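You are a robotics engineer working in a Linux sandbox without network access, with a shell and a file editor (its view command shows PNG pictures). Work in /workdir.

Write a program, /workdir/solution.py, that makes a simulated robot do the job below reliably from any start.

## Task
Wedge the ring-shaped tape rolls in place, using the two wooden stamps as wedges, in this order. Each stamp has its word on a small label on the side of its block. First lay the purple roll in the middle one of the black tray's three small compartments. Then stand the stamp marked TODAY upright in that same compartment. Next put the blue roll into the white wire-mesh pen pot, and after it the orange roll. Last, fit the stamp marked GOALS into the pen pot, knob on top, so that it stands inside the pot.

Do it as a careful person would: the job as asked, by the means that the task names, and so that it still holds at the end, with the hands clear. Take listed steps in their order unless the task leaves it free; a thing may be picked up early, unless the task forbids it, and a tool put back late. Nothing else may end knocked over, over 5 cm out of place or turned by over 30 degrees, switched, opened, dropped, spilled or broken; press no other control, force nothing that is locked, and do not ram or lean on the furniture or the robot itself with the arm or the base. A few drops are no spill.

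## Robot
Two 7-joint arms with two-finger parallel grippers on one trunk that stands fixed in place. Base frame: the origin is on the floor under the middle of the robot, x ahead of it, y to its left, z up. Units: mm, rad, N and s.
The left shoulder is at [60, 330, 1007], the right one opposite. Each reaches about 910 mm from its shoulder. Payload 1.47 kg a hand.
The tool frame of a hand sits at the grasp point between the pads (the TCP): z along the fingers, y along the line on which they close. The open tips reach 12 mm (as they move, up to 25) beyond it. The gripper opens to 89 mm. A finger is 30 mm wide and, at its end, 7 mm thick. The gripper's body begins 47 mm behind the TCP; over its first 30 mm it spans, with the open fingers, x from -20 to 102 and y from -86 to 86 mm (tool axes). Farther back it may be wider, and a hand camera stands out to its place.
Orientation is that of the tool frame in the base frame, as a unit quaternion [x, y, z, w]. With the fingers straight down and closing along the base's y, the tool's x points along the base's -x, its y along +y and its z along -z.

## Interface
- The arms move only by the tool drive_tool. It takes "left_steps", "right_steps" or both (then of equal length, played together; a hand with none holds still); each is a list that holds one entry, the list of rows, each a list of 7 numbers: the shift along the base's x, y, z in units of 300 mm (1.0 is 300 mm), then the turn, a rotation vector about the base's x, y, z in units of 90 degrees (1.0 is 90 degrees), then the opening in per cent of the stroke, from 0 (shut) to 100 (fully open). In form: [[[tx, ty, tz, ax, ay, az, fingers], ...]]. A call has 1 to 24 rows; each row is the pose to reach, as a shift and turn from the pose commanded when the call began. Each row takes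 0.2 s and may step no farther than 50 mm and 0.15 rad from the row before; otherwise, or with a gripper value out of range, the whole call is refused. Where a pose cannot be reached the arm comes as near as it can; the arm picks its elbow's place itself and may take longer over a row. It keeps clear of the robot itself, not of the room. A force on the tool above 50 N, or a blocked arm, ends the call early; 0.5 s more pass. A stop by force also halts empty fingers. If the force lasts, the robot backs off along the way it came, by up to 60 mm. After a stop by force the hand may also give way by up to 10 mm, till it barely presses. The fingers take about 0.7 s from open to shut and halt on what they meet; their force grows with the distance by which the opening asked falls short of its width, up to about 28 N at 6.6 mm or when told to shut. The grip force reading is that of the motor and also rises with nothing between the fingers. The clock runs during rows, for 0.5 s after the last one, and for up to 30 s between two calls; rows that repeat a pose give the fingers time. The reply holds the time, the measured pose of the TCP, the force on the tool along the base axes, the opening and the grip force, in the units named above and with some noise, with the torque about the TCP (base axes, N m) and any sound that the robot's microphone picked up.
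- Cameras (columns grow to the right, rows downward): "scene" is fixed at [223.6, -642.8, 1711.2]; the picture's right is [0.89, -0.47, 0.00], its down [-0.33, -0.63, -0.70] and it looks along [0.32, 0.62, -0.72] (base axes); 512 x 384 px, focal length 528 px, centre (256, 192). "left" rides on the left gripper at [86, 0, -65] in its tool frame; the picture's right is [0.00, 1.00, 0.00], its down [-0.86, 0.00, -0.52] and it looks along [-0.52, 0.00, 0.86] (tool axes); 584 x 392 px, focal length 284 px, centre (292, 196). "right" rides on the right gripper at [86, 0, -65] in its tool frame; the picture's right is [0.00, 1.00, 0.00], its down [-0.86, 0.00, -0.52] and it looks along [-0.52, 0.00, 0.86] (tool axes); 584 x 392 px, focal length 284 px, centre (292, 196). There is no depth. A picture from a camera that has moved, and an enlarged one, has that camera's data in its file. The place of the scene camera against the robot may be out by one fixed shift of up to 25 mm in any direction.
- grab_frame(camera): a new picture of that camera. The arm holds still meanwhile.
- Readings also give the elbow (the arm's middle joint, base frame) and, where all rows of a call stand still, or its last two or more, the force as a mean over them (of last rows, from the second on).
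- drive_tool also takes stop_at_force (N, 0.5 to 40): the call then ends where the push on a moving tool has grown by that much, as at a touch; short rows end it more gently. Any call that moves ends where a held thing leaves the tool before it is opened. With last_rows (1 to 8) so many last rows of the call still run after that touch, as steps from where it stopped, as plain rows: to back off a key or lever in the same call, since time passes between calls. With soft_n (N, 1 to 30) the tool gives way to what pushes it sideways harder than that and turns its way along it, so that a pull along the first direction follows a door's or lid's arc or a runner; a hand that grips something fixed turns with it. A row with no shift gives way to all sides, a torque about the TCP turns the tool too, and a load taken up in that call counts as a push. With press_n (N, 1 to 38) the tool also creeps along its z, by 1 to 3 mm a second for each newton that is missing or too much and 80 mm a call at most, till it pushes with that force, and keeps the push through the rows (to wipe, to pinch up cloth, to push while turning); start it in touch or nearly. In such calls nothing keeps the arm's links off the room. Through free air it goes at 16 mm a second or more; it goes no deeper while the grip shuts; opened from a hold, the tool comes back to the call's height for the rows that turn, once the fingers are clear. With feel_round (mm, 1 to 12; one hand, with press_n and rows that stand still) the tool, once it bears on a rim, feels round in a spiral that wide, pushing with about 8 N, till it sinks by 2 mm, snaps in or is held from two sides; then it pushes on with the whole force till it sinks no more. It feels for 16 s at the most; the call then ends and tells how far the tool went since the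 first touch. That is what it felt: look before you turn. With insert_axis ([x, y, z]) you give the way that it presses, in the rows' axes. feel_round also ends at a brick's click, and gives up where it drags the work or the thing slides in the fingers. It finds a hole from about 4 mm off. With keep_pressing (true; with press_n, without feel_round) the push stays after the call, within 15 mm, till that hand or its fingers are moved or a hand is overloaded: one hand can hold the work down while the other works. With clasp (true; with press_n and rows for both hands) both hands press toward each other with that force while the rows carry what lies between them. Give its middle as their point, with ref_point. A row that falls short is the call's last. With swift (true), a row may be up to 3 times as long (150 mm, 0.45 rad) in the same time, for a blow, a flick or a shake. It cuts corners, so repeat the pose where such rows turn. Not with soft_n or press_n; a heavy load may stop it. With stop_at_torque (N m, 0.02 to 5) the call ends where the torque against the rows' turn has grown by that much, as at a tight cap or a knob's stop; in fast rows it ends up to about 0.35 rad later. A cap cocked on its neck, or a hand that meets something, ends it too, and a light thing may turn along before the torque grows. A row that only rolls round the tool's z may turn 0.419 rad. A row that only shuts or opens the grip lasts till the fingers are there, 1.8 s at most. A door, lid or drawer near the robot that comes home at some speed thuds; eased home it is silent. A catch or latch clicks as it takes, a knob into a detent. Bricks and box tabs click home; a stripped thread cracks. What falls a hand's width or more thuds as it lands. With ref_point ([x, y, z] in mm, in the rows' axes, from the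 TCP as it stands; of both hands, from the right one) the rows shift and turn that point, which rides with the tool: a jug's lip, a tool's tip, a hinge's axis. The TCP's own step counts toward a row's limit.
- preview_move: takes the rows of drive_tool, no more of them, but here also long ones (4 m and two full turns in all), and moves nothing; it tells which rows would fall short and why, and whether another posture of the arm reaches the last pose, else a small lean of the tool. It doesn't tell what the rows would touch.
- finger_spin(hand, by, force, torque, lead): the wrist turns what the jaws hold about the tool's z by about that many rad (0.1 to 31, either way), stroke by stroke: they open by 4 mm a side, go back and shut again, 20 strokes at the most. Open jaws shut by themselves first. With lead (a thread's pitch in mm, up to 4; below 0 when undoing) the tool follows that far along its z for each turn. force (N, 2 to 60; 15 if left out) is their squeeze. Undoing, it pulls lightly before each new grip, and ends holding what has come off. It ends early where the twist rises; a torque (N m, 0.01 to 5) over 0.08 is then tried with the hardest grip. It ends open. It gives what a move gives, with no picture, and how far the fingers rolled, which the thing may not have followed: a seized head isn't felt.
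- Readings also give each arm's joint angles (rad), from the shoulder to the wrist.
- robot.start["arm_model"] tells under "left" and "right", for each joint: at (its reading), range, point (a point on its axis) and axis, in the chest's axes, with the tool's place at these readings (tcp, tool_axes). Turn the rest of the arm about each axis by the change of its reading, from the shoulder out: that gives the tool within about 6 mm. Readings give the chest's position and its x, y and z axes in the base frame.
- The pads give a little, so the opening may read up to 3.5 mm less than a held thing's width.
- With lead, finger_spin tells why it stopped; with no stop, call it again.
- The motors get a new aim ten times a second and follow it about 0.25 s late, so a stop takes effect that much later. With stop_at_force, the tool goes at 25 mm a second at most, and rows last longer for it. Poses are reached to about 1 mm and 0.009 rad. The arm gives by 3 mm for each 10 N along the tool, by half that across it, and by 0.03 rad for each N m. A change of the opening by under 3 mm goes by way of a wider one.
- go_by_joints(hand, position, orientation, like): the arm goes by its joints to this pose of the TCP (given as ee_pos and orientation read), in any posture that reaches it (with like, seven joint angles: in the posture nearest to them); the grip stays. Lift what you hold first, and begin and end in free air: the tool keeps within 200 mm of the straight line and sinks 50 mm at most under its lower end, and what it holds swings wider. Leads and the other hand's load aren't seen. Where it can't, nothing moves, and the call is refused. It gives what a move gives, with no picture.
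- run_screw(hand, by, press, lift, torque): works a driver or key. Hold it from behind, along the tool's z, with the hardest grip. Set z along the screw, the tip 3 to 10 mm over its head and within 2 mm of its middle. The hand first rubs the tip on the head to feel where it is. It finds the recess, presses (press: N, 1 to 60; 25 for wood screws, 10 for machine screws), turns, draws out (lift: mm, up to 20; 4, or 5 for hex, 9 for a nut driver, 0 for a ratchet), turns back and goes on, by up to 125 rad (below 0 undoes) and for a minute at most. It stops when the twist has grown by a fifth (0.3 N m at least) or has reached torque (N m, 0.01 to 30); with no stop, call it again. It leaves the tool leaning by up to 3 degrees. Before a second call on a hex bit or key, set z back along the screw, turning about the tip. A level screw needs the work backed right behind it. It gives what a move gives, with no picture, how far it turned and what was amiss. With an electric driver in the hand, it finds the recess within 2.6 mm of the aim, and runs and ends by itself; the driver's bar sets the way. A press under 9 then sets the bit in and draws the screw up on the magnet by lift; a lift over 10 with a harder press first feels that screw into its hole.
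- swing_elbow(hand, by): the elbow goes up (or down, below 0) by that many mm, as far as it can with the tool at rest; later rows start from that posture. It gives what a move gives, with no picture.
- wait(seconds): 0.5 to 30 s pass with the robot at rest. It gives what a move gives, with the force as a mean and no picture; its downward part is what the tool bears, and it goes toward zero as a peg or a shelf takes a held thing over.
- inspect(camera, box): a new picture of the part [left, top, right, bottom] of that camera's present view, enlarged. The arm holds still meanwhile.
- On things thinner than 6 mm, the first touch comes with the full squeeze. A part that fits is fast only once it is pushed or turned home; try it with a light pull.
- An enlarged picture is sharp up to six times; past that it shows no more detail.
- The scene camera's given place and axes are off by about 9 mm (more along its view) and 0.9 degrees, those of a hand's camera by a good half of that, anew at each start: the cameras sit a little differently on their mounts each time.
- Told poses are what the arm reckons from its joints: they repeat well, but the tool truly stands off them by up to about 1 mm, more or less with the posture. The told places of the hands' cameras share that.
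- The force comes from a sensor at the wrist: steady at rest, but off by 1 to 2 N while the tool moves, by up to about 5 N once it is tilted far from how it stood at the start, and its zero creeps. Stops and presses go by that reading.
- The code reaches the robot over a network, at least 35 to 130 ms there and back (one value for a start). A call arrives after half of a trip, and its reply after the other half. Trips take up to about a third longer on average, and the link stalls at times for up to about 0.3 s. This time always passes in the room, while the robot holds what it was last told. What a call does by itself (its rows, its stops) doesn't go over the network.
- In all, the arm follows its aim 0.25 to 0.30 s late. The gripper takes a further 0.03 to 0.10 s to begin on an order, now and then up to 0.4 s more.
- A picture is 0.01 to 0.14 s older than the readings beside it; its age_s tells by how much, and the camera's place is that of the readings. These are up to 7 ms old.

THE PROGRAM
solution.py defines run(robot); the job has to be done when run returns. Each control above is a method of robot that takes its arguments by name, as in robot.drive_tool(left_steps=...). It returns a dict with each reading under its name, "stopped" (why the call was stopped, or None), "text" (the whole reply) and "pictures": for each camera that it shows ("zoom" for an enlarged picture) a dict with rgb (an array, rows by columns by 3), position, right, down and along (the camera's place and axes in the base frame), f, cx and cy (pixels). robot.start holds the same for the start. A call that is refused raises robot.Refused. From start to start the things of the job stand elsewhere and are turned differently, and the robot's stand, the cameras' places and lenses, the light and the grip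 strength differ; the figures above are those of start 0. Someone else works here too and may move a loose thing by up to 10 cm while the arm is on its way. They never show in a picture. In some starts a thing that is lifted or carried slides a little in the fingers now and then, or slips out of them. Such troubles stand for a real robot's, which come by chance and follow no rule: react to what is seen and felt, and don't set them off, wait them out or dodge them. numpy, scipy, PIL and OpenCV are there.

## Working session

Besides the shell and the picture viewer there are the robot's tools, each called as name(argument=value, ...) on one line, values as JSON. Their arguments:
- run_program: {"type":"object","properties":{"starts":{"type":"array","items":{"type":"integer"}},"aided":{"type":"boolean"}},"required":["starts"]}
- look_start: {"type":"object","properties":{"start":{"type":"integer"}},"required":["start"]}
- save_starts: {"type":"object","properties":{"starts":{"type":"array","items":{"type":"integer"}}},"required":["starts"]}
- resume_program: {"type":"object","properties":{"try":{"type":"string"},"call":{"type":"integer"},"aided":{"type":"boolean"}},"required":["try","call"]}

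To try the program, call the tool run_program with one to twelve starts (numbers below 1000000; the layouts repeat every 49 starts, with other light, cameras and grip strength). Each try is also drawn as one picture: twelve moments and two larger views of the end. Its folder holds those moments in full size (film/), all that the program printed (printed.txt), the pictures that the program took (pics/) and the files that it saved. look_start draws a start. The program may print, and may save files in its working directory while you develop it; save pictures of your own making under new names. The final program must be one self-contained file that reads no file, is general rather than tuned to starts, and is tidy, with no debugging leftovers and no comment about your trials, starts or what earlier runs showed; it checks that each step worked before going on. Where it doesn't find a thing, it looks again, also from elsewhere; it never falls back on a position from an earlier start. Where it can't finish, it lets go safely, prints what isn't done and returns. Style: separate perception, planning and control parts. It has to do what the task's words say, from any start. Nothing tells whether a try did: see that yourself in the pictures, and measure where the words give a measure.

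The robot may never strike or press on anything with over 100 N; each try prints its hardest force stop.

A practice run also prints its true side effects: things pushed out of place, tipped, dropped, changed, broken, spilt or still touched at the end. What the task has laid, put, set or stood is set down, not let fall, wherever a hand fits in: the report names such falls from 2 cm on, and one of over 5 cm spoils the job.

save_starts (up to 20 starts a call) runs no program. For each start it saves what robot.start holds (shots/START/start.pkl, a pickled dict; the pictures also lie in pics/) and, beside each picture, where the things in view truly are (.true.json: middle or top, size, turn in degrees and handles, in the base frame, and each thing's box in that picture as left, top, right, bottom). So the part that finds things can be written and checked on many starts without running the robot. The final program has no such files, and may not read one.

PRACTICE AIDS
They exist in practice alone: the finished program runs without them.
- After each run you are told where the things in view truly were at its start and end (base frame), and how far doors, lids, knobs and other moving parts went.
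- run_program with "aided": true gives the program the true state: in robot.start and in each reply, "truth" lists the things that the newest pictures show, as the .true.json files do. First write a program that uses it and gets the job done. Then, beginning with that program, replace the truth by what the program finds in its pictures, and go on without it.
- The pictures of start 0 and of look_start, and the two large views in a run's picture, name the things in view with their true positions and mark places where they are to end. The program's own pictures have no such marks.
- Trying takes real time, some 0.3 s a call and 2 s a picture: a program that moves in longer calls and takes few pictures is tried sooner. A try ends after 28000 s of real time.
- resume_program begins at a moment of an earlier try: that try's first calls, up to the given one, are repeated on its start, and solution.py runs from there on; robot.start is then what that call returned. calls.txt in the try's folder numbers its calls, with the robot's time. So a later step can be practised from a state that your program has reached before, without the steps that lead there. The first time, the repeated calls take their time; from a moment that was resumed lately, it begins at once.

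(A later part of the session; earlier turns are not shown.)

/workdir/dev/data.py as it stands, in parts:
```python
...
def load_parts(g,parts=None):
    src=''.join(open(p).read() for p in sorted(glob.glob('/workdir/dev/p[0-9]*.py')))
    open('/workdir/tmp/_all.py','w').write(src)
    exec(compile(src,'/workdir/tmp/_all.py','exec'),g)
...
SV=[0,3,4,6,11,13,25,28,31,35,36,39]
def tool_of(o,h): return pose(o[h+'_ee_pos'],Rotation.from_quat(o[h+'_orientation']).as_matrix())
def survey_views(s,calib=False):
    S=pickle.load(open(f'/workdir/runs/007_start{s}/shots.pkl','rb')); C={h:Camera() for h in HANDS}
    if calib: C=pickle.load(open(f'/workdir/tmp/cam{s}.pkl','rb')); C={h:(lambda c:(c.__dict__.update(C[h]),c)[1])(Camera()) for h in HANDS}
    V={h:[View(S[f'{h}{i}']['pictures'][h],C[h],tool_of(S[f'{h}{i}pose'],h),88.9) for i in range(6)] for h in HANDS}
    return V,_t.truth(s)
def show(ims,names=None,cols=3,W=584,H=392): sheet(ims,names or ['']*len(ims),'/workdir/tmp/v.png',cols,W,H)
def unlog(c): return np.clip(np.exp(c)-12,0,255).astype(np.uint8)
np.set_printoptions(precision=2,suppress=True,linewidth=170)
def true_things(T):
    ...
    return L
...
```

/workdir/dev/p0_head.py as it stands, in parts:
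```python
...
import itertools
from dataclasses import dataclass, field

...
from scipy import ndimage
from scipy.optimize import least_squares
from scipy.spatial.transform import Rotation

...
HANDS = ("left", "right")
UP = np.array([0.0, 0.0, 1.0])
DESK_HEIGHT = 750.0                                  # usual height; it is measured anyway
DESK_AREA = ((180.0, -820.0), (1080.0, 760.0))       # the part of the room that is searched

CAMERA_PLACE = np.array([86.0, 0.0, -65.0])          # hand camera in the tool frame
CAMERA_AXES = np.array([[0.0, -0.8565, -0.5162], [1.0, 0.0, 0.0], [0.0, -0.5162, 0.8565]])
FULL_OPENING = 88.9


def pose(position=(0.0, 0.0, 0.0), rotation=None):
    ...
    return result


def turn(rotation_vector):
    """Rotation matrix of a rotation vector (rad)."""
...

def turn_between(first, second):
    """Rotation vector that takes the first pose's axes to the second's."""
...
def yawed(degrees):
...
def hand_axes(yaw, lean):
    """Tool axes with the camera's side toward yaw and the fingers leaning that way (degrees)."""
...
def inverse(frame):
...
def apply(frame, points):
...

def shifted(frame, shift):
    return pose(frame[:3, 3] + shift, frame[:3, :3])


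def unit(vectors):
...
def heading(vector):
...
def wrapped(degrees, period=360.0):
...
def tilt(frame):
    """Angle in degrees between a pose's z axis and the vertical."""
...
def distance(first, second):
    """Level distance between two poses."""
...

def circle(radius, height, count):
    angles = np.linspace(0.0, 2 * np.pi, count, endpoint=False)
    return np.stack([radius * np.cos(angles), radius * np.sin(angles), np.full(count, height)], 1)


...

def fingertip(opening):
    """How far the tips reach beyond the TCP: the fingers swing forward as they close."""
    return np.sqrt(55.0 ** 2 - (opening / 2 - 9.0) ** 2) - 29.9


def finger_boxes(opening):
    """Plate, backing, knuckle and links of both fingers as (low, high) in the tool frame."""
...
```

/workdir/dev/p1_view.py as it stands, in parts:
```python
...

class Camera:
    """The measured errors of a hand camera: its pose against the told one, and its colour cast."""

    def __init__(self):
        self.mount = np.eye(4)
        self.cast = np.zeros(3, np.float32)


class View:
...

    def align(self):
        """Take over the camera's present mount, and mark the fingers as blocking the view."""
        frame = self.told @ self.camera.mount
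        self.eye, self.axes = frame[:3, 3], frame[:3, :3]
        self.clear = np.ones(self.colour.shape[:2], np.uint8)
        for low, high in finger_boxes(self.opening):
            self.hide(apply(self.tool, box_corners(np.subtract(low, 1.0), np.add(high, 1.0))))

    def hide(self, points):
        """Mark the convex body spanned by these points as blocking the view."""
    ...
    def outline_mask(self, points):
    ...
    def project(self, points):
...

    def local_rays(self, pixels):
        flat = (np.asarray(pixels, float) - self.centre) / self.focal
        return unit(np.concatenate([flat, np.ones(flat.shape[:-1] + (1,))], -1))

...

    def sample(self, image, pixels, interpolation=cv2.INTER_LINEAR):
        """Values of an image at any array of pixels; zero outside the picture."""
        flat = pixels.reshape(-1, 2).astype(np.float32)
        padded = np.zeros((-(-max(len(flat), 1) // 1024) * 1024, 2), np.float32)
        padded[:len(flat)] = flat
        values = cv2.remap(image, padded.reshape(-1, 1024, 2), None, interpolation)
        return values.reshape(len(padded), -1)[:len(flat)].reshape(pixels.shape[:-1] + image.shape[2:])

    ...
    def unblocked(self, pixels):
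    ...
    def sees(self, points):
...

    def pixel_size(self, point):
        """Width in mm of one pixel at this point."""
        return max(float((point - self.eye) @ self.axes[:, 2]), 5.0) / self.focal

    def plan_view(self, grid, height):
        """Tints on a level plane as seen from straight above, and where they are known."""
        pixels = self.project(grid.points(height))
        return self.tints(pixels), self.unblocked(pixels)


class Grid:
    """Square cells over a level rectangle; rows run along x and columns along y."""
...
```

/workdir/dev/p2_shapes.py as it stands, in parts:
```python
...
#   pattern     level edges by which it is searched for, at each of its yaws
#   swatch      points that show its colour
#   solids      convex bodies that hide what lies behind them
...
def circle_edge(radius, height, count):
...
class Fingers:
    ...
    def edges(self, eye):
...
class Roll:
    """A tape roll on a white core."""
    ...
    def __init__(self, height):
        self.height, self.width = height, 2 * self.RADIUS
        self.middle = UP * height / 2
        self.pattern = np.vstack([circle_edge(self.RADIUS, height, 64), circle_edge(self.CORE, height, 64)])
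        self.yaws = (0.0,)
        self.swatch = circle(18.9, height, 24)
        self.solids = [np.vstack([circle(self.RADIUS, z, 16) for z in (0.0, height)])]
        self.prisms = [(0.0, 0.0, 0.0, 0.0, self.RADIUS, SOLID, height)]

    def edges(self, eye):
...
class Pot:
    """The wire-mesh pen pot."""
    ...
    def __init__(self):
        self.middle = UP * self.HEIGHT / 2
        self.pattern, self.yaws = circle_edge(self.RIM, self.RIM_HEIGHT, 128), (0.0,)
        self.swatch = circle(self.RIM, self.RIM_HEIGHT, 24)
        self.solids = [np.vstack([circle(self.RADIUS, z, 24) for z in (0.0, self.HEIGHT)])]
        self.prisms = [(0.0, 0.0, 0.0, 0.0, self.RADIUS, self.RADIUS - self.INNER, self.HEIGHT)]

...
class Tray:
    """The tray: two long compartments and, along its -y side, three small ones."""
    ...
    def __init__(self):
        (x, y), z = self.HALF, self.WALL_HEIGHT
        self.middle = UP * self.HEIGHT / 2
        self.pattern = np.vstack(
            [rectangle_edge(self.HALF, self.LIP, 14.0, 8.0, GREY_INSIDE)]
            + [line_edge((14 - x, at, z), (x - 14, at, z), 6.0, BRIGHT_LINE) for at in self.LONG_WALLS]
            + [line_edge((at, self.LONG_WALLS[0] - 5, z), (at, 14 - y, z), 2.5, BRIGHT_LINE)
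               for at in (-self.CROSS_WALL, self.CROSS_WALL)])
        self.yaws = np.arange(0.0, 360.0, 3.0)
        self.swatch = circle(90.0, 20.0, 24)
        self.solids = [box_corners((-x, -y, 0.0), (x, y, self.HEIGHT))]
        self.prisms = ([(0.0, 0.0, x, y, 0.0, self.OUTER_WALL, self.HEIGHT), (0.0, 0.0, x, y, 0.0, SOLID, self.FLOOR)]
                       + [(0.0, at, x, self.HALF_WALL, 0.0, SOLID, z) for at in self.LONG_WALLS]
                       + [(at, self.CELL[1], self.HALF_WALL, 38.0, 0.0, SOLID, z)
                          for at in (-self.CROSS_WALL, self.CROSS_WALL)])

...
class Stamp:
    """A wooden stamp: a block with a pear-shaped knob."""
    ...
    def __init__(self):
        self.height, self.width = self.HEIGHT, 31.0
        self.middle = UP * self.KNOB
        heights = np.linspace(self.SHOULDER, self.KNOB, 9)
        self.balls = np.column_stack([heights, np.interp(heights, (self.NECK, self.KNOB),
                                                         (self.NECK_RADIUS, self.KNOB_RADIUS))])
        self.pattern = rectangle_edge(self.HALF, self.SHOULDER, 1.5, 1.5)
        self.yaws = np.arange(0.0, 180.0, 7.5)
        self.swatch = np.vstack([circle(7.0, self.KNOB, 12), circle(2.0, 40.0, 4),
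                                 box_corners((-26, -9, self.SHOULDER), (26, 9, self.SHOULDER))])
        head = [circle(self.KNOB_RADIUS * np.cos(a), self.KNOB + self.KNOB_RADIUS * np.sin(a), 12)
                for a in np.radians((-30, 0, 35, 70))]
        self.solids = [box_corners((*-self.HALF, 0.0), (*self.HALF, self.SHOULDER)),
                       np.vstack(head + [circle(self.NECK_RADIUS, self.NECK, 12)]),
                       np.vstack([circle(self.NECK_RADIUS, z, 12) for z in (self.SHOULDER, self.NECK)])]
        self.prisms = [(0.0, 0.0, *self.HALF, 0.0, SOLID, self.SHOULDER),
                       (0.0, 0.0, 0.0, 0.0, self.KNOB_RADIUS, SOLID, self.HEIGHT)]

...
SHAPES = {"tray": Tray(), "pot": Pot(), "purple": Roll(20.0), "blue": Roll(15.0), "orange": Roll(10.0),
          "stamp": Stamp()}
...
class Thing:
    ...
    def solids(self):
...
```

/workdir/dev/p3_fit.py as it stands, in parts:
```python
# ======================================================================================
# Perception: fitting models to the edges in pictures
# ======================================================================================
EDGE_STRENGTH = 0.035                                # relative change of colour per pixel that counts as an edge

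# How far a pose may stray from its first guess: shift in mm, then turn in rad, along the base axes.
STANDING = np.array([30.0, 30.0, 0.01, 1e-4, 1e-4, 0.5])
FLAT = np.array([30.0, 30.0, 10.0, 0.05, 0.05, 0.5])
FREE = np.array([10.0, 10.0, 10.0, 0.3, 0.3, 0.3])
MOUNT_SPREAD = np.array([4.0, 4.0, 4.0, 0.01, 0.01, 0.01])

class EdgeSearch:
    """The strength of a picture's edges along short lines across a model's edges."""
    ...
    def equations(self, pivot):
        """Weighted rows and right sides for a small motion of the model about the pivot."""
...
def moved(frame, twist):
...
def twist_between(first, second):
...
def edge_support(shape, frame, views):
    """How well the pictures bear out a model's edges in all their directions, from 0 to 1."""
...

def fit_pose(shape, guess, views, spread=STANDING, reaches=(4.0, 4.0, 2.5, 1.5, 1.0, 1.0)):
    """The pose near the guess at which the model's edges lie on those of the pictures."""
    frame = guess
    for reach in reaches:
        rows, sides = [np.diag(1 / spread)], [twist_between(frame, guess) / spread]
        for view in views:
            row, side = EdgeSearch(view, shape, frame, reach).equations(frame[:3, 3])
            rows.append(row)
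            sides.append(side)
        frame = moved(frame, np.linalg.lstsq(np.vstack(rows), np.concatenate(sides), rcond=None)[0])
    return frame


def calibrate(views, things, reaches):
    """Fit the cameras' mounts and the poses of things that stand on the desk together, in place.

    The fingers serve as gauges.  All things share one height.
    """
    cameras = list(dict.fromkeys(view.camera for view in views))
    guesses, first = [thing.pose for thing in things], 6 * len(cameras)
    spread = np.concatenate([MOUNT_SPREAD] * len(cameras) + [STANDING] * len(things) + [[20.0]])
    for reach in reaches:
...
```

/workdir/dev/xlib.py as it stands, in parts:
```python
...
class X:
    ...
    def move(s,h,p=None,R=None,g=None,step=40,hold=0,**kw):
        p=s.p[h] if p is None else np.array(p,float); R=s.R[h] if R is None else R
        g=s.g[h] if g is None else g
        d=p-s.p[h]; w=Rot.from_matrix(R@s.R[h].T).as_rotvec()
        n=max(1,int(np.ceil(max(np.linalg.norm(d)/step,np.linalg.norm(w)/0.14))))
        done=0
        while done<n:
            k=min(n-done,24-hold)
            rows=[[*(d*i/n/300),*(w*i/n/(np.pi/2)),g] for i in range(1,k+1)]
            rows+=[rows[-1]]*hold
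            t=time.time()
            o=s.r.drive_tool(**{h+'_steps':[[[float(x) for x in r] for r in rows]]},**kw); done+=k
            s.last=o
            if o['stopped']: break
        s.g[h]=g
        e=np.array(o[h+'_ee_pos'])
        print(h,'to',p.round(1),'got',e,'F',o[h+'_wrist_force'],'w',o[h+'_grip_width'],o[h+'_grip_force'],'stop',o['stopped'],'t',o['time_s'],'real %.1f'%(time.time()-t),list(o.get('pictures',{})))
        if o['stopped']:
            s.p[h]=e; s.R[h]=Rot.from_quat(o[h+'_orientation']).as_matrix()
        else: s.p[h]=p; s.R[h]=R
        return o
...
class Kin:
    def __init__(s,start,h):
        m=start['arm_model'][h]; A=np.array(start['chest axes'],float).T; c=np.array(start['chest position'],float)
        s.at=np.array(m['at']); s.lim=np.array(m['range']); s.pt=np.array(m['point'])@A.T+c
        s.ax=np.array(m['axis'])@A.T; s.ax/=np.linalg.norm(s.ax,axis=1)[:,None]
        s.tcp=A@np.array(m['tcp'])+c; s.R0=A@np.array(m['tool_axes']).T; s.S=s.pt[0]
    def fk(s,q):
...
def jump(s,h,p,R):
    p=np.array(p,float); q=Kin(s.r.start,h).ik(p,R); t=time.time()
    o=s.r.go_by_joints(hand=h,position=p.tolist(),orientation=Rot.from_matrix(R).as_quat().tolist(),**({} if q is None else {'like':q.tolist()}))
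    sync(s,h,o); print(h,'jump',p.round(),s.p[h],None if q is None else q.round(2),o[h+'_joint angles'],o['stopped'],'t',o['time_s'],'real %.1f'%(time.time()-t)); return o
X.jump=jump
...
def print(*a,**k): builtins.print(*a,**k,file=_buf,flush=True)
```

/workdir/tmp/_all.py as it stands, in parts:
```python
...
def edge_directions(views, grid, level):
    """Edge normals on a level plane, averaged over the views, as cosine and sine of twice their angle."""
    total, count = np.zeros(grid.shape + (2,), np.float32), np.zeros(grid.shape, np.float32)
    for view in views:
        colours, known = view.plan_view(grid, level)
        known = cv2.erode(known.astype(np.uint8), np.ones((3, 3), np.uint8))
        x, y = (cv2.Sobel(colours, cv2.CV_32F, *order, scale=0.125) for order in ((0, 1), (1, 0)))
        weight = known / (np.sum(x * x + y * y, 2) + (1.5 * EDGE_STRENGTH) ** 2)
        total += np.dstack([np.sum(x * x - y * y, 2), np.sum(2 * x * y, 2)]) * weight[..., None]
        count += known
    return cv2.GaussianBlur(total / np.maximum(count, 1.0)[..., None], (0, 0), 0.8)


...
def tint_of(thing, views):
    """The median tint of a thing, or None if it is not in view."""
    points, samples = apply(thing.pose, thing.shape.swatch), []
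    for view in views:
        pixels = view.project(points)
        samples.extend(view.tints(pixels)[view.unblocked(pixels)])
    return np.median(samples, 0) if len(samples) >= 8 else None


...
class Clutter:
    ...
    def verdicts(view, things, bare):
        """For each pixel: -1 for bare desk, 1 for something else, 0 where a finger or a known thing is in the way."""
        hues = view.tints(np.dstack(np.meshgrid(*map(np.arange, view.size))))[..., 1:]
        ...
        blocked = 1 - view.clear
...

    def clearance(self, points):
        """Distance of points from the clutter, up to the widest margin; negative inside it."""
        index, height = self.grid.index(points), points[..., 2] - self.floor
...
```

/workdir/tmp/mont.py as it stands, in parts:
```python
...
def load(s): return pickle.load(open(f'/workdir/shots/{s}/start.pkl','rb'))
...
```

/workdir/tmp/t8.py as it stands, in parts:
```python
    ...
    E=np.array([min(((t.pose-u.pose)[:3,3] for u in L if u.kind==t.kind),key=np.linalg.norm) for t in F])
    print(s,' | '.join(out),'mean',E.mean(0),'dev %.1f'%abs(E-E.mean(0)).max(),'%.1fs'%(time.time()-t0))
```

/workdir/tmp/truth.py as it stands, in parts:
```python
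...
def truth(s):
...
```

View /workdir/tmp/v.png

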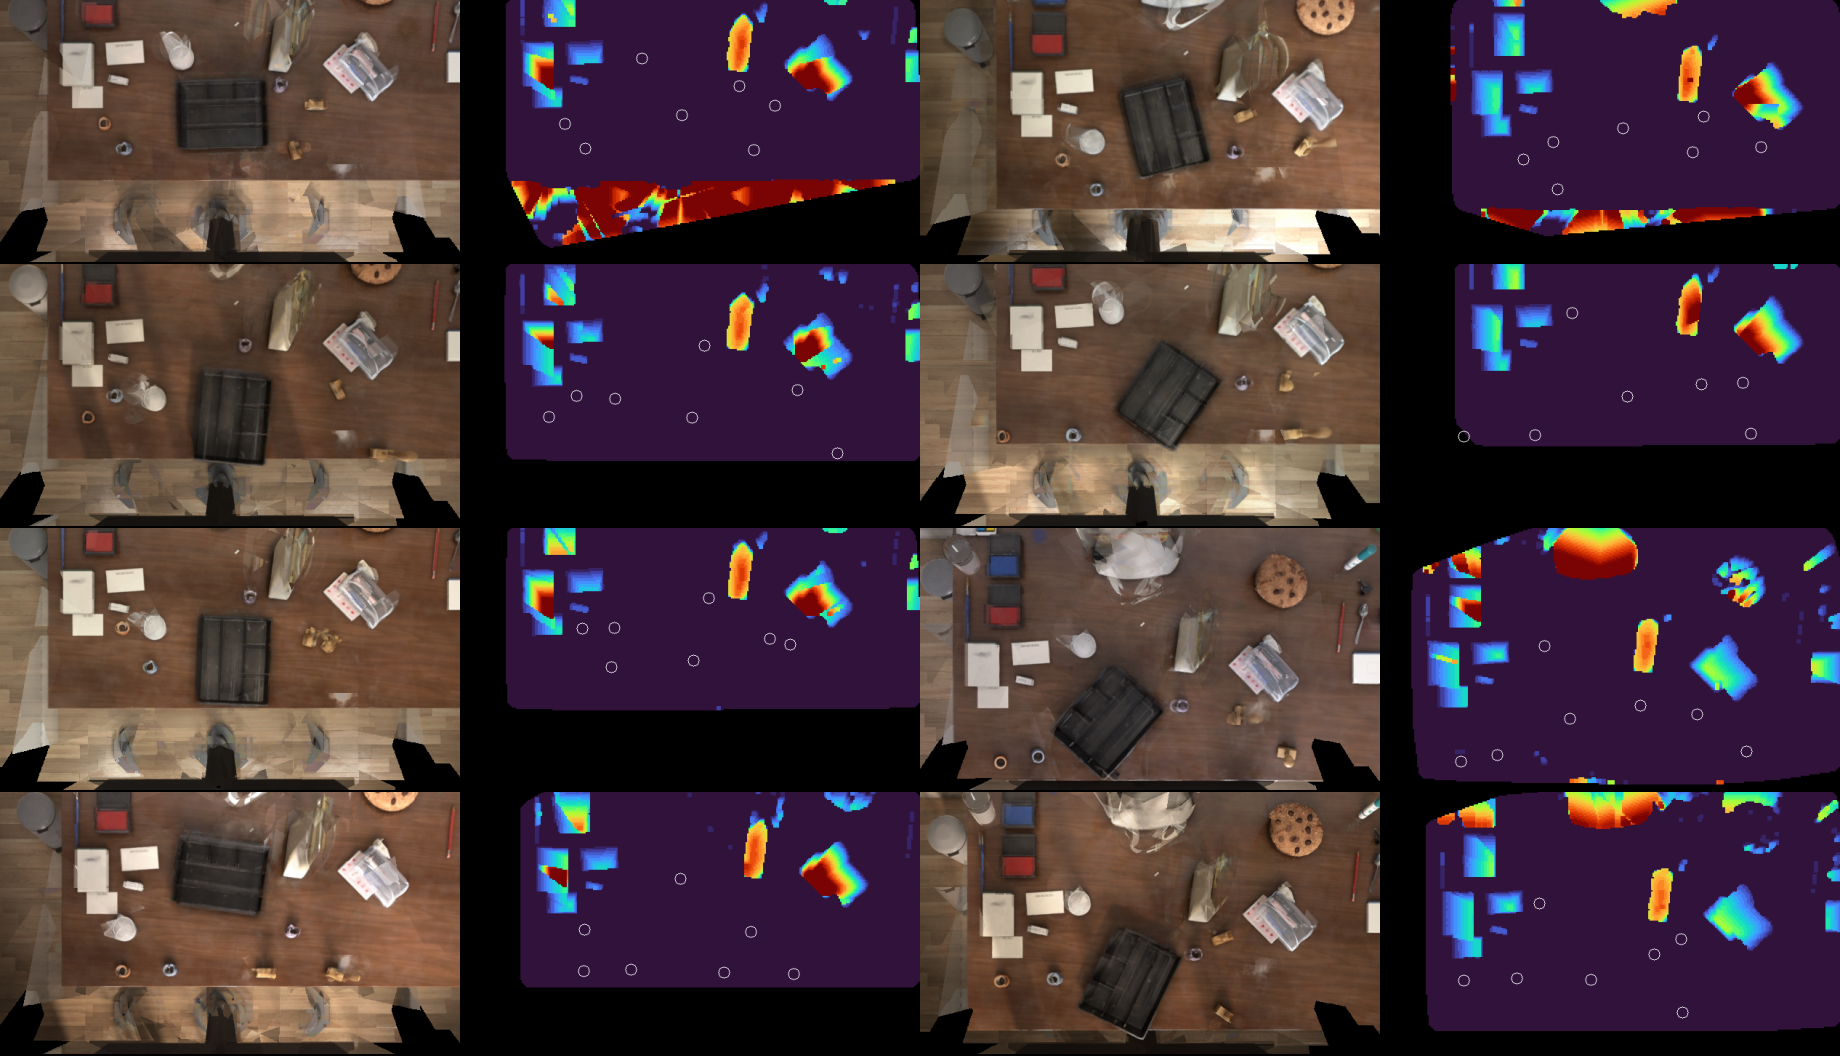

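```bash
cd /workdir; python3 - <<'E'
p='dev/p0_head.py'; s=open(p).read()
s=s.replace("from dataclasses import dataclass, field","from dataclasses import dataclass").replace("from scipy.optimize import least_squares\n","")
s=s.replace('''
CAMERA_PLACE = np.array([86.0, 0.0, -65.0])          # hand camera in the tool frame
CAMERA_AXES = np.array([[0.0, -0.8565, -0.5162], [1.0, 0.0, 0.0], [0.0, -0.5162, 0.8565]])
''','')
s=s.replace('''def shifted(frame, shift):
    return pose(frame[:3, 3] + shift, frame[:3, :3])
''','''def shifted(frames, shift):
    result = np.array(frames, float)
    result[..., :3, 3] += shift
    return result
''')
s=s.replace('''def circle(''','''def spun(frame, step=15.0):
    """A pose in all its turns about its own z axis."""
    return np.array([frame @ pose(rotation=yawed(yaw)) for yaw in np.arange(0.0, 360.0, step)])


def square_around(point, half):
    return point[:2] - half, point[:2] + half


def circle(''')
s=s.replace('''def fingertip(''','''def box_wires(low, high, spacing):
    """Points along the twelve edges of a box."""
    ticks = [np.linspace(a, b, int(np.ceil((b - a) / spacing)) + 1) for a, b in zip(low, high)]
    points = np.array(list(itertools.product(*ticks)))
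    return points[((points == low) | (points == high)).sum(1) >= 2]


def fingertip(''')
open(p,'w').write(s)

p='dev/p1_view.py'; s=open(p).read()
i=s.index('class Camera:'); j=s.index('    def align(')
s=s[:i]+'''def told_pose(picture):
    axes = np.stack([picture["right"], picture["down"], picture["along"]], 1)
    return pose(picture["position"], Rotation.from_matrix(axes).as_matrix())


class Camera:
    """A hand camera: its told seat on the tool, the measured error of that, and its colour cast."""

    def __init__(self, picture, tool):
        self.seat = inverse(tool) @ told_pose(picture)
        self.focal, self.size = float(picture["f"]), np.array(np.shape(picture["rgb"])[1::-1])
        self.mount = np.eye(4)
        self.cast = np.zeros(3, np.float32)


class View:
    """One picture of a hand camera, with the pose and opening of that hand."""

    def __init__(self, picture, camera, opening):
        self.camera, self.opening, self.told = camera, opening, told_pose(picture)
        self.tool = self.told @ inverse(camera.seat)
        self.colour = cv2.GaussianBlur(np.asarray(picture["rgb"], np.float32) + 12.0, (0, 0), 0.7)
        self.focal = float(picture["f"])
        self.centre = np.array([picture["cx"], picture["cy"]], float) - 0.5
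        self.size = np.array(self.colour.shape[1::-1])
        self.align()

'''+s[j:]
i=s.index('    def local_rays'); j=s.index('    def sample(')
s=s[:i]+s[j:]
i=s.index('    def pixel_size'); j=s.index('    def plan_view')
s=s[:i]+s[j:]
open(p,'w').write(s)

p='dev/p3_fit.py'; s=open(p).read()
s=s.replace('''# How far a pose may stray from its first guess: shift in mm, then turn in rad, along the base axes.
STANDING = np.array([30.0, 30.0, 0.01, 1e-4, 1e-4, 0.5])
FLAT = np.array([30.0, 30.0, 10.0, 0.05, 0.05, 0.5])
FREE = np.array([10.0, 10.0, 10.0, 0.3, 0.3, 0.3])
''','''# How far a pose may stray from its first guess: shift in mm, then turn in rad.
STANDING = np.array([30.0, 30.0, 0.01, 1e-4, 1e-4, 0.5])
LOOSE = np.array([30.0, 30.0, 3.0, 0.08, 0.08, 0.5])
GRIPPED = np.array([3.0, 0.3, 3.0, 0.02, 0.1, 0.1])  # along the tool's axes
''')
i=s.index('def fit_pose'); j=s.index('def calibrate')
s=s[:i]+'''def fit_pose(shape, guess, views, spread=STANDING, axes=np.eye(3), reaches=(5.0, 4.0, 3.0, 2.0, 1.5, 1.0, 1.0)):
    """The pose near the guess at which the model's edges lie on those of the pictures."""
    to_middle, stiffness = pose(shape.middle), np.kron(np.eye(2), axes.T) / spread[:, None]
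    middle = guess @ to_middle
    for reach in reaches:
        rows, sides = [stiffness], [stiffness @ twist_between(middle, guess @ to_middle)]
        for view in views:
            row, side = EdgeSearch(view, shape, middle @ inverse(to_middle), reach).equations(middle[:3, 3])
            rows.append(row)
            sides.append(side)
        middle = moved(middle, np.linalg.lstsq(np.vstack(rows), np.concatenate(sides), rcond=None)[0])
    return middle @ inverse(to_middle)


'''+s[j:]
open(p,'w').write(s)

p='dev/p2_shapes.py'; s=open(p).read()
s=s.replace("#   swatch ","#   rests       the other poses in which it may come to rest on a level floor\n#   swatch ")
s=s.replace("        self.yaws = (0.0,)\n        self.swatch = circle(18.9","        self.yaws = (0.0,)\n        self.rests = [pose((0.0, height / 2, self.RADIUS), turn([np.pi / 2, 0.0, 0.0]))]\n        self.swatch = circle(18.9")
s=s.replace("self.pattern, self.yaws = circle_edge(self.RIM, self.RIM_HEIGHT, 128), (0.0,)","self.pattern, self.yaws, self.rests = circle_edge(self.RIM, self.RIM_HEIGHT, 128), (0.0,), []")
s=s.replace("self.yaws = np.arange(0.0, 360.0, 3.0)","self.yaws, self.rests = np.arange(0.0, 360.0, 3.0), []")
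s=s.replace("        self.yaws = np.arange(0.0, 180.0, 7.5)\n","        self.yaws = np.arange(0.0, 180.0, 7.5)\n        self.rests = [pose((0.0, 35.0, self.HALF[1]), turn([np.pi / 2, 0.0, 0.0])),\n                      pose((-35.0, 0.0, 34.5), turn([0.0, np.radians(108.0), 0.0]))]\n")
open(p,'w').write(s)
E
cat > dev/p4_find.py <<'E'


# ======================================================================================
# Perception: finding the things
# ======================================================================================

# Ranges of the hue in degrees and of the saturation, against a neutral grey.
COLOURS = {"purple": ((-100, -35), (0.1, 2.0)), "blue": ((-155, -100), (0.07, 2.0)), "orange": ((30, 62), (0.2, 2.0)),
           "stamp": ((47, 88), (0.25, 2.0)), "pot": ((-180, 180), (0.0, 0.25)), "tray": ((-180, 180), (0.0, 0.4))}
SEEN, PLAIN = 0.38, 0.55                             # edge support: enough to count, and beyond doubt


def edge_directions(views, grid, level):
    """Edge normals on a level plane, averaged over the views, as cosine and sine of twice their angle."""
    total, count = np.zeros(grid.shape + (2,), np.float32), np.zeros(grid.shape, np.float32)
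    points = grid.points(level)
    for view in views:
        pixels = view.project(points)
        known = cv2.erode(view.unblocked(pixels).astype(np.uint8), np.ones((3, 3), np.uint8))
        left, top, width, height = cv2.boundingRect(known)
        if width:
            part = np.s_[top:top + height, left:left + width]
            tints = view.tints(pixels[part])
            x, y = (cv2.Sobel(tints, cv2.CV_32F, *order, scale=0.125) for order in ((0, 1), (1, 0)))
            xx, yy, xy = (np.einsum("ijk,ijk->ij", a, b) for a, b in ((x, x), (y, y), (x, y)))
            total[part] += np.dstack([xx - yy, 2 * xy]) * (known[part] / (xx + yy + 2 * EDGE_STRENGTH ** 2))[..., None]
            count += known
    return cv2.GaussianBlur(total / np.maximum(count, 1.0)[..., None], (0, 0), 0.8)


def pattern_matches(pattern, yaws, views, area, floor):
    """The places and yaws on a level floor that best match a pattern of edges, as (score, pose)."""
    grid = Grid(*area, 2.0)
    half = int(np.linalg.norm(pattern[:, :2], axis=1).max() / grid.cell) + 2
    padded = Grid(grid.low - half * grid.cell, grid.place(np.add(grid.shape, half - 1.5)), grid.cell)
    directions = edge_directions(views, padded, floor + pattern[:, 2].mean())
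    best, best_yaw = np.full(grid.shape, -1.0, np.float32), np.zeros(grid.shape)
    for yaw in yaws:
        points, tangents = pattern[:, :3] @ yawed(yaw).T, pattern[:, 3:6] @ yawed(yaw).T
        angles = 2 * np.arctan2(tangents[:, 0], -tangents[:, 1])
        template = np.zeros((2 * half + 1, 2 * half + 1, 2), np.float32)
        np.add.at(template, tuple(np.round(points[:, :2] / grid.cell + half).astype(int).T),
                  np.stack([np.cos(angles), np.sin(angles)], 1) / len(points))
        score = cv2.matchTemplate(directions, template, cv2.TM_CCORR)
        best_yaw[score > best] = yaw
        best = np.maximum(best, score)
    peaks = np.argwhere((best > 0.1) & (best == ndimage.maximum_filter(best, 12)))
    peaks = peaks[np.argsort(-best[tuple(peaks.T)])[:150]]
    return [(best[tuple(peak)], pose((*grid.place(peak), floor), yawed(best_yaw[tuple(peak)]))) for peak in peaks]


def fallen_matches(shape, rest, views, area, floor):
    """The best matches of a shape that lies in one of its other resting poses."""
    rows = shape.edges(apply(inverse(rest), 1000.0 * UP))
    pattern = np.hstack([apply(rest, rows[:, :3]), rows[:, 3:6] @ rest[:3, :3].T])
    matches = pattern_matches(pattern[np.abs(pattern[:, 5]) < 0.8], np.arange(0.0, 360.0, 7.5), views, area, floor)
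    return [(score, frame @ rest) for score, frame in matches]


def tint_of(thing, views):
    """The median tint of a thing, or None if it is not in view."""
    points, samples = apply(thing.pose, thing.shape.swatch), []
    for view in views:
        pixels = view.project(points)
        samples.extend(view.tints(pixels)[view.unblocked(pixels)])
    return np.median(samples, 0) if len(samples) >= 8 else None


def is_colour(kind, tints):
    hues, saturations = COLOURS[kind]
    hue, saturation = np.degrees(np.arctan2(tints[..., 2], tints[..., 1])), np.hypot(tints[..., 1], tints[..., 2])
    return (hues[0] <= hue) & (hue <= hues[1]) & (saturations[0] <= saturation) & (saturation <= saturations[1])


def has_its_colour(thing, views):
    tint = tint_of(thing, views)
    return tint is not None and bool(is_colour(thing.kind, tint))


def refit(thing, views, spread=STANDING):
    """The thing as the views show it near its present pose, and how surely they do."""
    views = [view for view in views if view.sees(apply(thing.pose, thing.shape.swatch)).any()]
    fitted = Thing(thing.kind, fit_pose(thing.shape, thing.pose, views, spread))
    return fitted, edge_support(fitted.shape, fitted.pose, views) * has_its_colour(fitted, views)


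def find_things(kind, views, area, floor, allowed=lambda thing: True, fallen=False):
    """The things of one kind that the views show within a rectangle, the surest first."""
    shape, found = SHAPES[kind], []
    groups = [pattern_matches(shape.pattern, shape.yaws, views, area, floor)]
    groups += [fallen_matches(shape, rest, views, area, floor) for rest in shape.rests if fallen]
    for matches in groups:
        guesses = ((score, Thing(kind, frame)) for score, frame in matches)
        likely = ((score, guess) for score, guess in guesses if allowed(guess) and has_its_colour(guess, views))
        for score, guess in itertools.islice(likely, 6):
            thing, support = refit(guess, views, LOOSE if fallen else STANDING)
            if support >= SEEN and allowed(thing):
                found.append((support * np.sqrt(score), thing))
    things = []
    for _, thing in sorted(found, key=lambda entry: -entry[0]):
        if all(np.linalg.norm(thing.middle - other.middle) > 28.0 for other in things):
            things.append(thing)
    return things


def fit_held(thing, view):
    """The pose of a held thing, sought around where it was, or None if the picture does not show it."""
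    axes, best = view.tool[:3, :3], (0.25, None)
    to_middle = pose(thing.shape.middle)
    for drop, swing in itertools.product((0.0, 5.0, 10.0), (0.0, -0.17, 0.17, -0.35, 0.35)):
        guess = moved(thing.pose @ to_middle, np.r_[-UP * drop, axes[:, 1] * swing]) @ inverse(to_middle)
        frame = fit_pose(thing.shape, guess, [view], GRIPPED, axes)
        support = edge_support(thing.shape, frame, [view])
        if support > best[0] + 0.02:
            best = support, frame
        if best[0] >= PLAIN:
            break
    return best[1]


# ======================================================================================
# Perception: the stamps' labels
# ======================================================================================

WORDS = ("TODAY", "GOALS")
LABEL_PIXEL = 0.25


def word_picture(word):
    """A word as it is printed on a label: narrow bold capitals, 19 mm by 6.5 mm."""
    paper = np.zeros((120, 400), np.uint8)
    cv2.putText(paper, word, (20, 95), cv2.FONT_HERSHEY_SIMPLEX, 3.0, 255, 13, cv2.LINE_AA)
    left, top, width, height = cv2.boundingRect(paper)
    size = round(19.0 / LABEL_PIXEL), round(6.5 / LABEL_PIXEL)
    ink = cv2.resize(paper[top:top + height, left:left + width], size, interpolation=cv2.INTER_AREA)
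    return -cv2.GaussianBlur(np.pad(ink, 3).astype(np.float32), (0, 0), 1.0)


def label_frame(stamp, side):
    """The middle of one long side of a stamp's block: x to the reader's right, y into the wood, z up."""
    return stamp.pose @ pose(rotation=yawed(90.0 + 90.0 * side)) @ pose((0.0, -Stamp.HALF[1], 9.5))


def label_picture(view, frame):
    x, z = np.meshgrid(np.arange(-14.0, 14.0, LABEL_PIXEL), np.arange(7.5, -7.5, -LABEL_PIXEL))
    return view.sample(view.colour, view.project(apply(frame, np.dstack([x, 0 * x, z])))).mean(2)


def read_label(view, frame):
    """The word on a side of a stamp, or None if it shows none clearly."""
    picture = label_picture(view, frame)
    scores = [cv2.matchTemplate(picture, word_picture(word), cv2.TM_CCOEFF_NORMED).max() for word in WORDS]
    return WORDS[int(np.argmax(scores))] if max(scores) > 0.5 and np.ptp(scores) > 0.08 else None


# ======================================================================================
# Perception: the desk and the scene
# ======================================================================================

class Desk:
    """The desk's outline, and a height map of the other things on it.

    The map is what remains of the space above the desk once every line of sight to bare desk is carved out.
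    """

    CELL, LEVELS, MARGINS = 5.0, np.arange(1.0, 260.0, 8.0), (0.0, 5.0, 10.0, 20.0, 30.0, 45.0)

    def __init__(self, views, height):
        self.grid, self.height, self.widened = Grid(*DESK_AREA, self.CELL), height, []
        self.hues = self.commonest_hues(views)
        seen = self.sightings(views, [self.verdicts(view, ()) for view in views], self.grid.points(height))
        patches = ndimage.label(ndimage.binary_opening((seen < 0).sum(0) > 0.4 * (seen != 0).sum(0), iterations=2))[0]
        cells = np.argwhere(patches == 1 + np.bincount(patches.ravel(), minlength=2)[1:].argmax())
        top = np.zeros(self.grid.shape, np.uint8)
        cv2.fillConvexPoly(top, np.round(cv2.boxPoints(cv2.minAreaRect(cells[:, ::-1].astype(np.int32)))).astype(np.int32), 1)
        self.inland = self.CELL * ndimage.distance_transform_edt(np.pad(top, 1))[1:-1, 1:-1]

    def commonest_hues(self, views):
        planes = (view.plan_view(self.grid, self.height) for view in views)
        hues = np.vstack([tints[known][:, 1:] for tints, known in planes])
        counts, *edges = np.histogram2d(*hues[np.hypot(*hues.T) > 0.2].T, 100, [(-1, 1)] * 2)
        peak = np.unravel_index(ndimage.gaussian_filter(counts, 1.5).argmax(), counts.shape)
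        return np.array([edge[index] + 0.01 for edge, index in zip(edges, peak)])

    def verdicts(self, view, things):
        """For each pixel: -1 for bare desk, 1 for something else, 0 where a finger or a known thing is in the way."""
        hues = view.tints(np.dstack(np.meshgrid(*map(np.arange, view.size))))[..., 1:] / (self.hues @ self.hues)
        along, across = hues @ self.hues, hues @ [-self.hues[1], self.hues[0]]
        bare = ((along > 0.45) & (along < 1.8) & (np.abs(across) < 0.05 + 0.13 * along)).astype(np.uint8)
        blocked, patch = 1 - view.clear, np.ones((5, 5), np.uint8)
        for solid in itertools.chain(*(thing.solids() for thing in things)):
            blocked |= view.outline_mask(solid)
        bare = cv2.morphologyEx(bare, cv2.MORPH_OPEN, patch).astype(np.float32)
        return (1.0 - 2.0 * bare) * (1 - cv2.dilate(blocked, patch))

    @staticmethod
    def sightings(views, verdicts, points):
        return np.array([view.sample(verdict, view.project(points), cv2.INTER_NEAREST)
                         for view, verdict in zip(views, verdicts)])

    def map_clutter(self, views, things):
        verdicts = [self.verdicts(view, things) for view in views]
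        heights, standing = np.zeros(self.grid.shape, np.float32), self.inland > 2 * self.CELL
        for level in self.LEVELS:
            seen = self.sightings(views, verdicts, self.grid.points(self.height + level)[standing])
            standing[standing] = (seen >= 0).all(0) & (seen > 0).any(0)
            heights[standing] = level + 4.0
        heights = ndimage.grey_opening(heights, (3, 3))
        heaps, count = ndimage.label(heights)
        for heap in (heaps == number + 1 for number in range(count)):
            # Carving leaves a false peak over a wide flat thing; the height near its border is the truer one.
            border = heap & ~ndimage.binary_erosion(heap, iterations=2, border_value=1)
            heights[heap] = np.minimum(heights[heap], 1.15 * np.percentile(heights[border], 65))
        self.widened = [cv2.dilate(heights, cv2.getStructuringElement(
            cv2.MORPH_ELLIPSE, (2 * int(margin / self.CELL) + 1,) * 2)) for margin in self.MARGINS]

    def carries(self, point):
        return self.inland[self.grid.index(point)] > 0

    def clearance(self, points):
        """Distance of points from the clutter, up to the widest margin; negative inside it."""
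        index, above = self.grid.index(points), points[..., 2] - self.height
        gaps = [above - np.where(heights > 0, heights, -1e3)[index] for heights in self.widened]
        wider = [np.hypot(np.maximum(gap, 0.0), margin) for gap, margin in zip(gaps[1:], self.MARGINS)]
        return np.minimum(np.min(gaps[:1] + wider, 0), self.MARGINS[-1])


def prism_distance(prism, points):
    x, y, half_x, half_y, radius, wall, top = prism
    out_x, out_y, above = np.abs(points[..., 0] - x) - half_x, np.abs(points[..., 1] - y) - half_y, points[..., 2] - top
    aside = np.hypot(np.maximum(out_x, 0), np.maximum(out_y, 0)) + np.minimum(np.maximum(out_x, out_y), 0) - radius
    aside = np.maximum(aside, -aside - wall)
    return np.hypot(np.maximum(aside, 0), np.maximum(above, 0)) + np.minimum(np.maximum(aside, above), 0)


class Scene:
    """What is known of the desk and the things of the job, by name."""

    KINDS = {"tray": "tray", "pot": "pot", "purple": "purple", "blue": "blue", "orange": "orange",
             "TODAY": "stamp", "GOALS": "stamp"}

    def __init__(self):
        self.desk, self.things = None, {}
        self.contents = {"tray": [], "pot": []}
        self.unread = set(WORDS)                     # stamps whose names are only provisional

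    def missing(self):
        return [name for name in self.KINDS if name not in self.things]

    def take_in(self, views):
        """Calibrate the cameras on a survey of the desk, and find the things and the clutter in it."""
        calibrate(views, [], (12, 12, 9, 7, 5, 4, 3, 2, 1.5, 1, 1))
        self.things, trays = {}, find_things("tray", views, DESK_AREA, DESK_HEIGHT)
        if not trays:
            return
        self.things["tray"] = trays[0]
        for camera in {view.camera for view in views}:
            grey = tint_of(trays[0], [view for view in views if view.camera is camera])
            if grey is not None:
                camera.cast[1:] += grey[1:]
        self.desk = Desk(views, DESK_HEIGHT)
        for kind in ("pot", "purple", "blue", "orange", "stamp"):
            found = find_things(kind, views, DESK_AREA, DESK_HEIGHT, lambda thing: self.desk.carries(thing.middle))
            self.things.update(zip([name for name in self.KINDS if self.KINDS[name] == kind], found))
        calibrate(views, list(self.things.values()), (4, 3, 2, 2, 1.5, 1, 1, 1))
        self.desk.height = trays[0].pose[2, 3]
        self.desk.map_clutter(views, self.things.values())

    def put(self, name, frame):
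        """Note a thing's new pose; what lies in it has come along."""
        thing = self.things[name]
        motion = frame @ inverse(thing.pose)
        for content in self.contents.get(name, ()):
            self.things[content].pose = motion @ self.things[content].pose
        thing.pose = frame

    def track(self, name, views, spread=STANDING):
        """Bring a thing's pose up to date from these views, also if it was moved a little; tell whether it was seen."""
        thing = self.things[name]
        fitted, support = refit(thing, views, spread)
        if support < PLAIN and tilt(thing.pose) < 10.0:
            for other in find_things(thing.kind, views, square_around(thing.middle, 120.0), thing.pose[2, 3],
                                     self.is_not_another(name))[:1]:
                other, its_support = refit(other, views, spread)
                if its_support > support + 0.05:
                    fitted, support = other, its_support
        if support >= SEEN:
            self.relocate(name, fitted)
        return support >= SEEN

    def search(self, name, views, area):
        """Look for a thing that has gone astray, in any pose; tell whether it was found."""
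        found = find_things(self.KINDS[name], views, area, self.desk.height, self.is_not_another(name), fallen=True)
        if found:
            self.relocate(name, self.settled(found[0]))
        return bool(found)

    def settled(self, thing):
        """A thing that is nearly level on the desk or the tray's floor, put exactly so."""
        in_tray = (np.abs(apply(inverse(self.things["tray"].pose), thing.middle)[:2]) < Tray.HALF).all()
        floor = self.desk.height + Tray.FLOOR * (in_tray and thing.kind != "tray")
        if tilt(thing.pose) > 4.0 or abs(thing.pose[2, 3] - floor) > 2.5:
            return thing
        return Thing(thing.kind, pose((*thing.pose[:2, 3], floor), yawed(heading(thing.pose[:, 0]))))

    def relocate(self, name, found):
        if name in WORDS and distance(found.pose, self.things[name].pose) > 20.0:
            self.unread.add(name)
        self.put(name, found.pose)

    def is_not_another(self, name):
        others = [thing for other, thing in self.things.items() if other != name and thing.kind == self.KINDS[name]]
        return lambda thing: (self.desk.carries(thing.middle)
                              and all(np.linalg.norm(thing.middle - other.middle) > 25.0 for other in others))

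    def name_stamp(self, name, word):
        if word != name:
            self.things[name], self.things[word] = self.things[word], self.things[name]
        self.unread.clear()

    def clearance(self, points, ignoring=()):
        """Distance of points from the things of the job, up to 60 mm; negative inside them."""
        result = np.full(points.shape[:-1], 60.0, np.float32)
        for name, thing in self.things.items():
            if name not in ignoring:
                corners = np.vstack(thing.solids())
                near = ((points > corners.min(0) - 60.0) & (points < corners.max(0) + 60.0)).all(-1)
                local = apply(inverse(thing.pose), points[near]).astype(np.float32)
                distances = [prism_distance(prism, local) for prism in thing.shape.prisms]
                result[near] = np.min(distances + [result[near]], 0)
        return result
E
cat > dev/p5_plan.py <<'E'


# ======================================================================================
# Planning: reach and clearance
# ======================================================================================

class ArmModel:
    """The kinematics of one arm, for many poses at a time."""

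    SPAN = 645.0                                     # from shoulder to wrist, a little short of full stretch

    def __init__(self, start, hand):
        model = start["arm_model"][hand]
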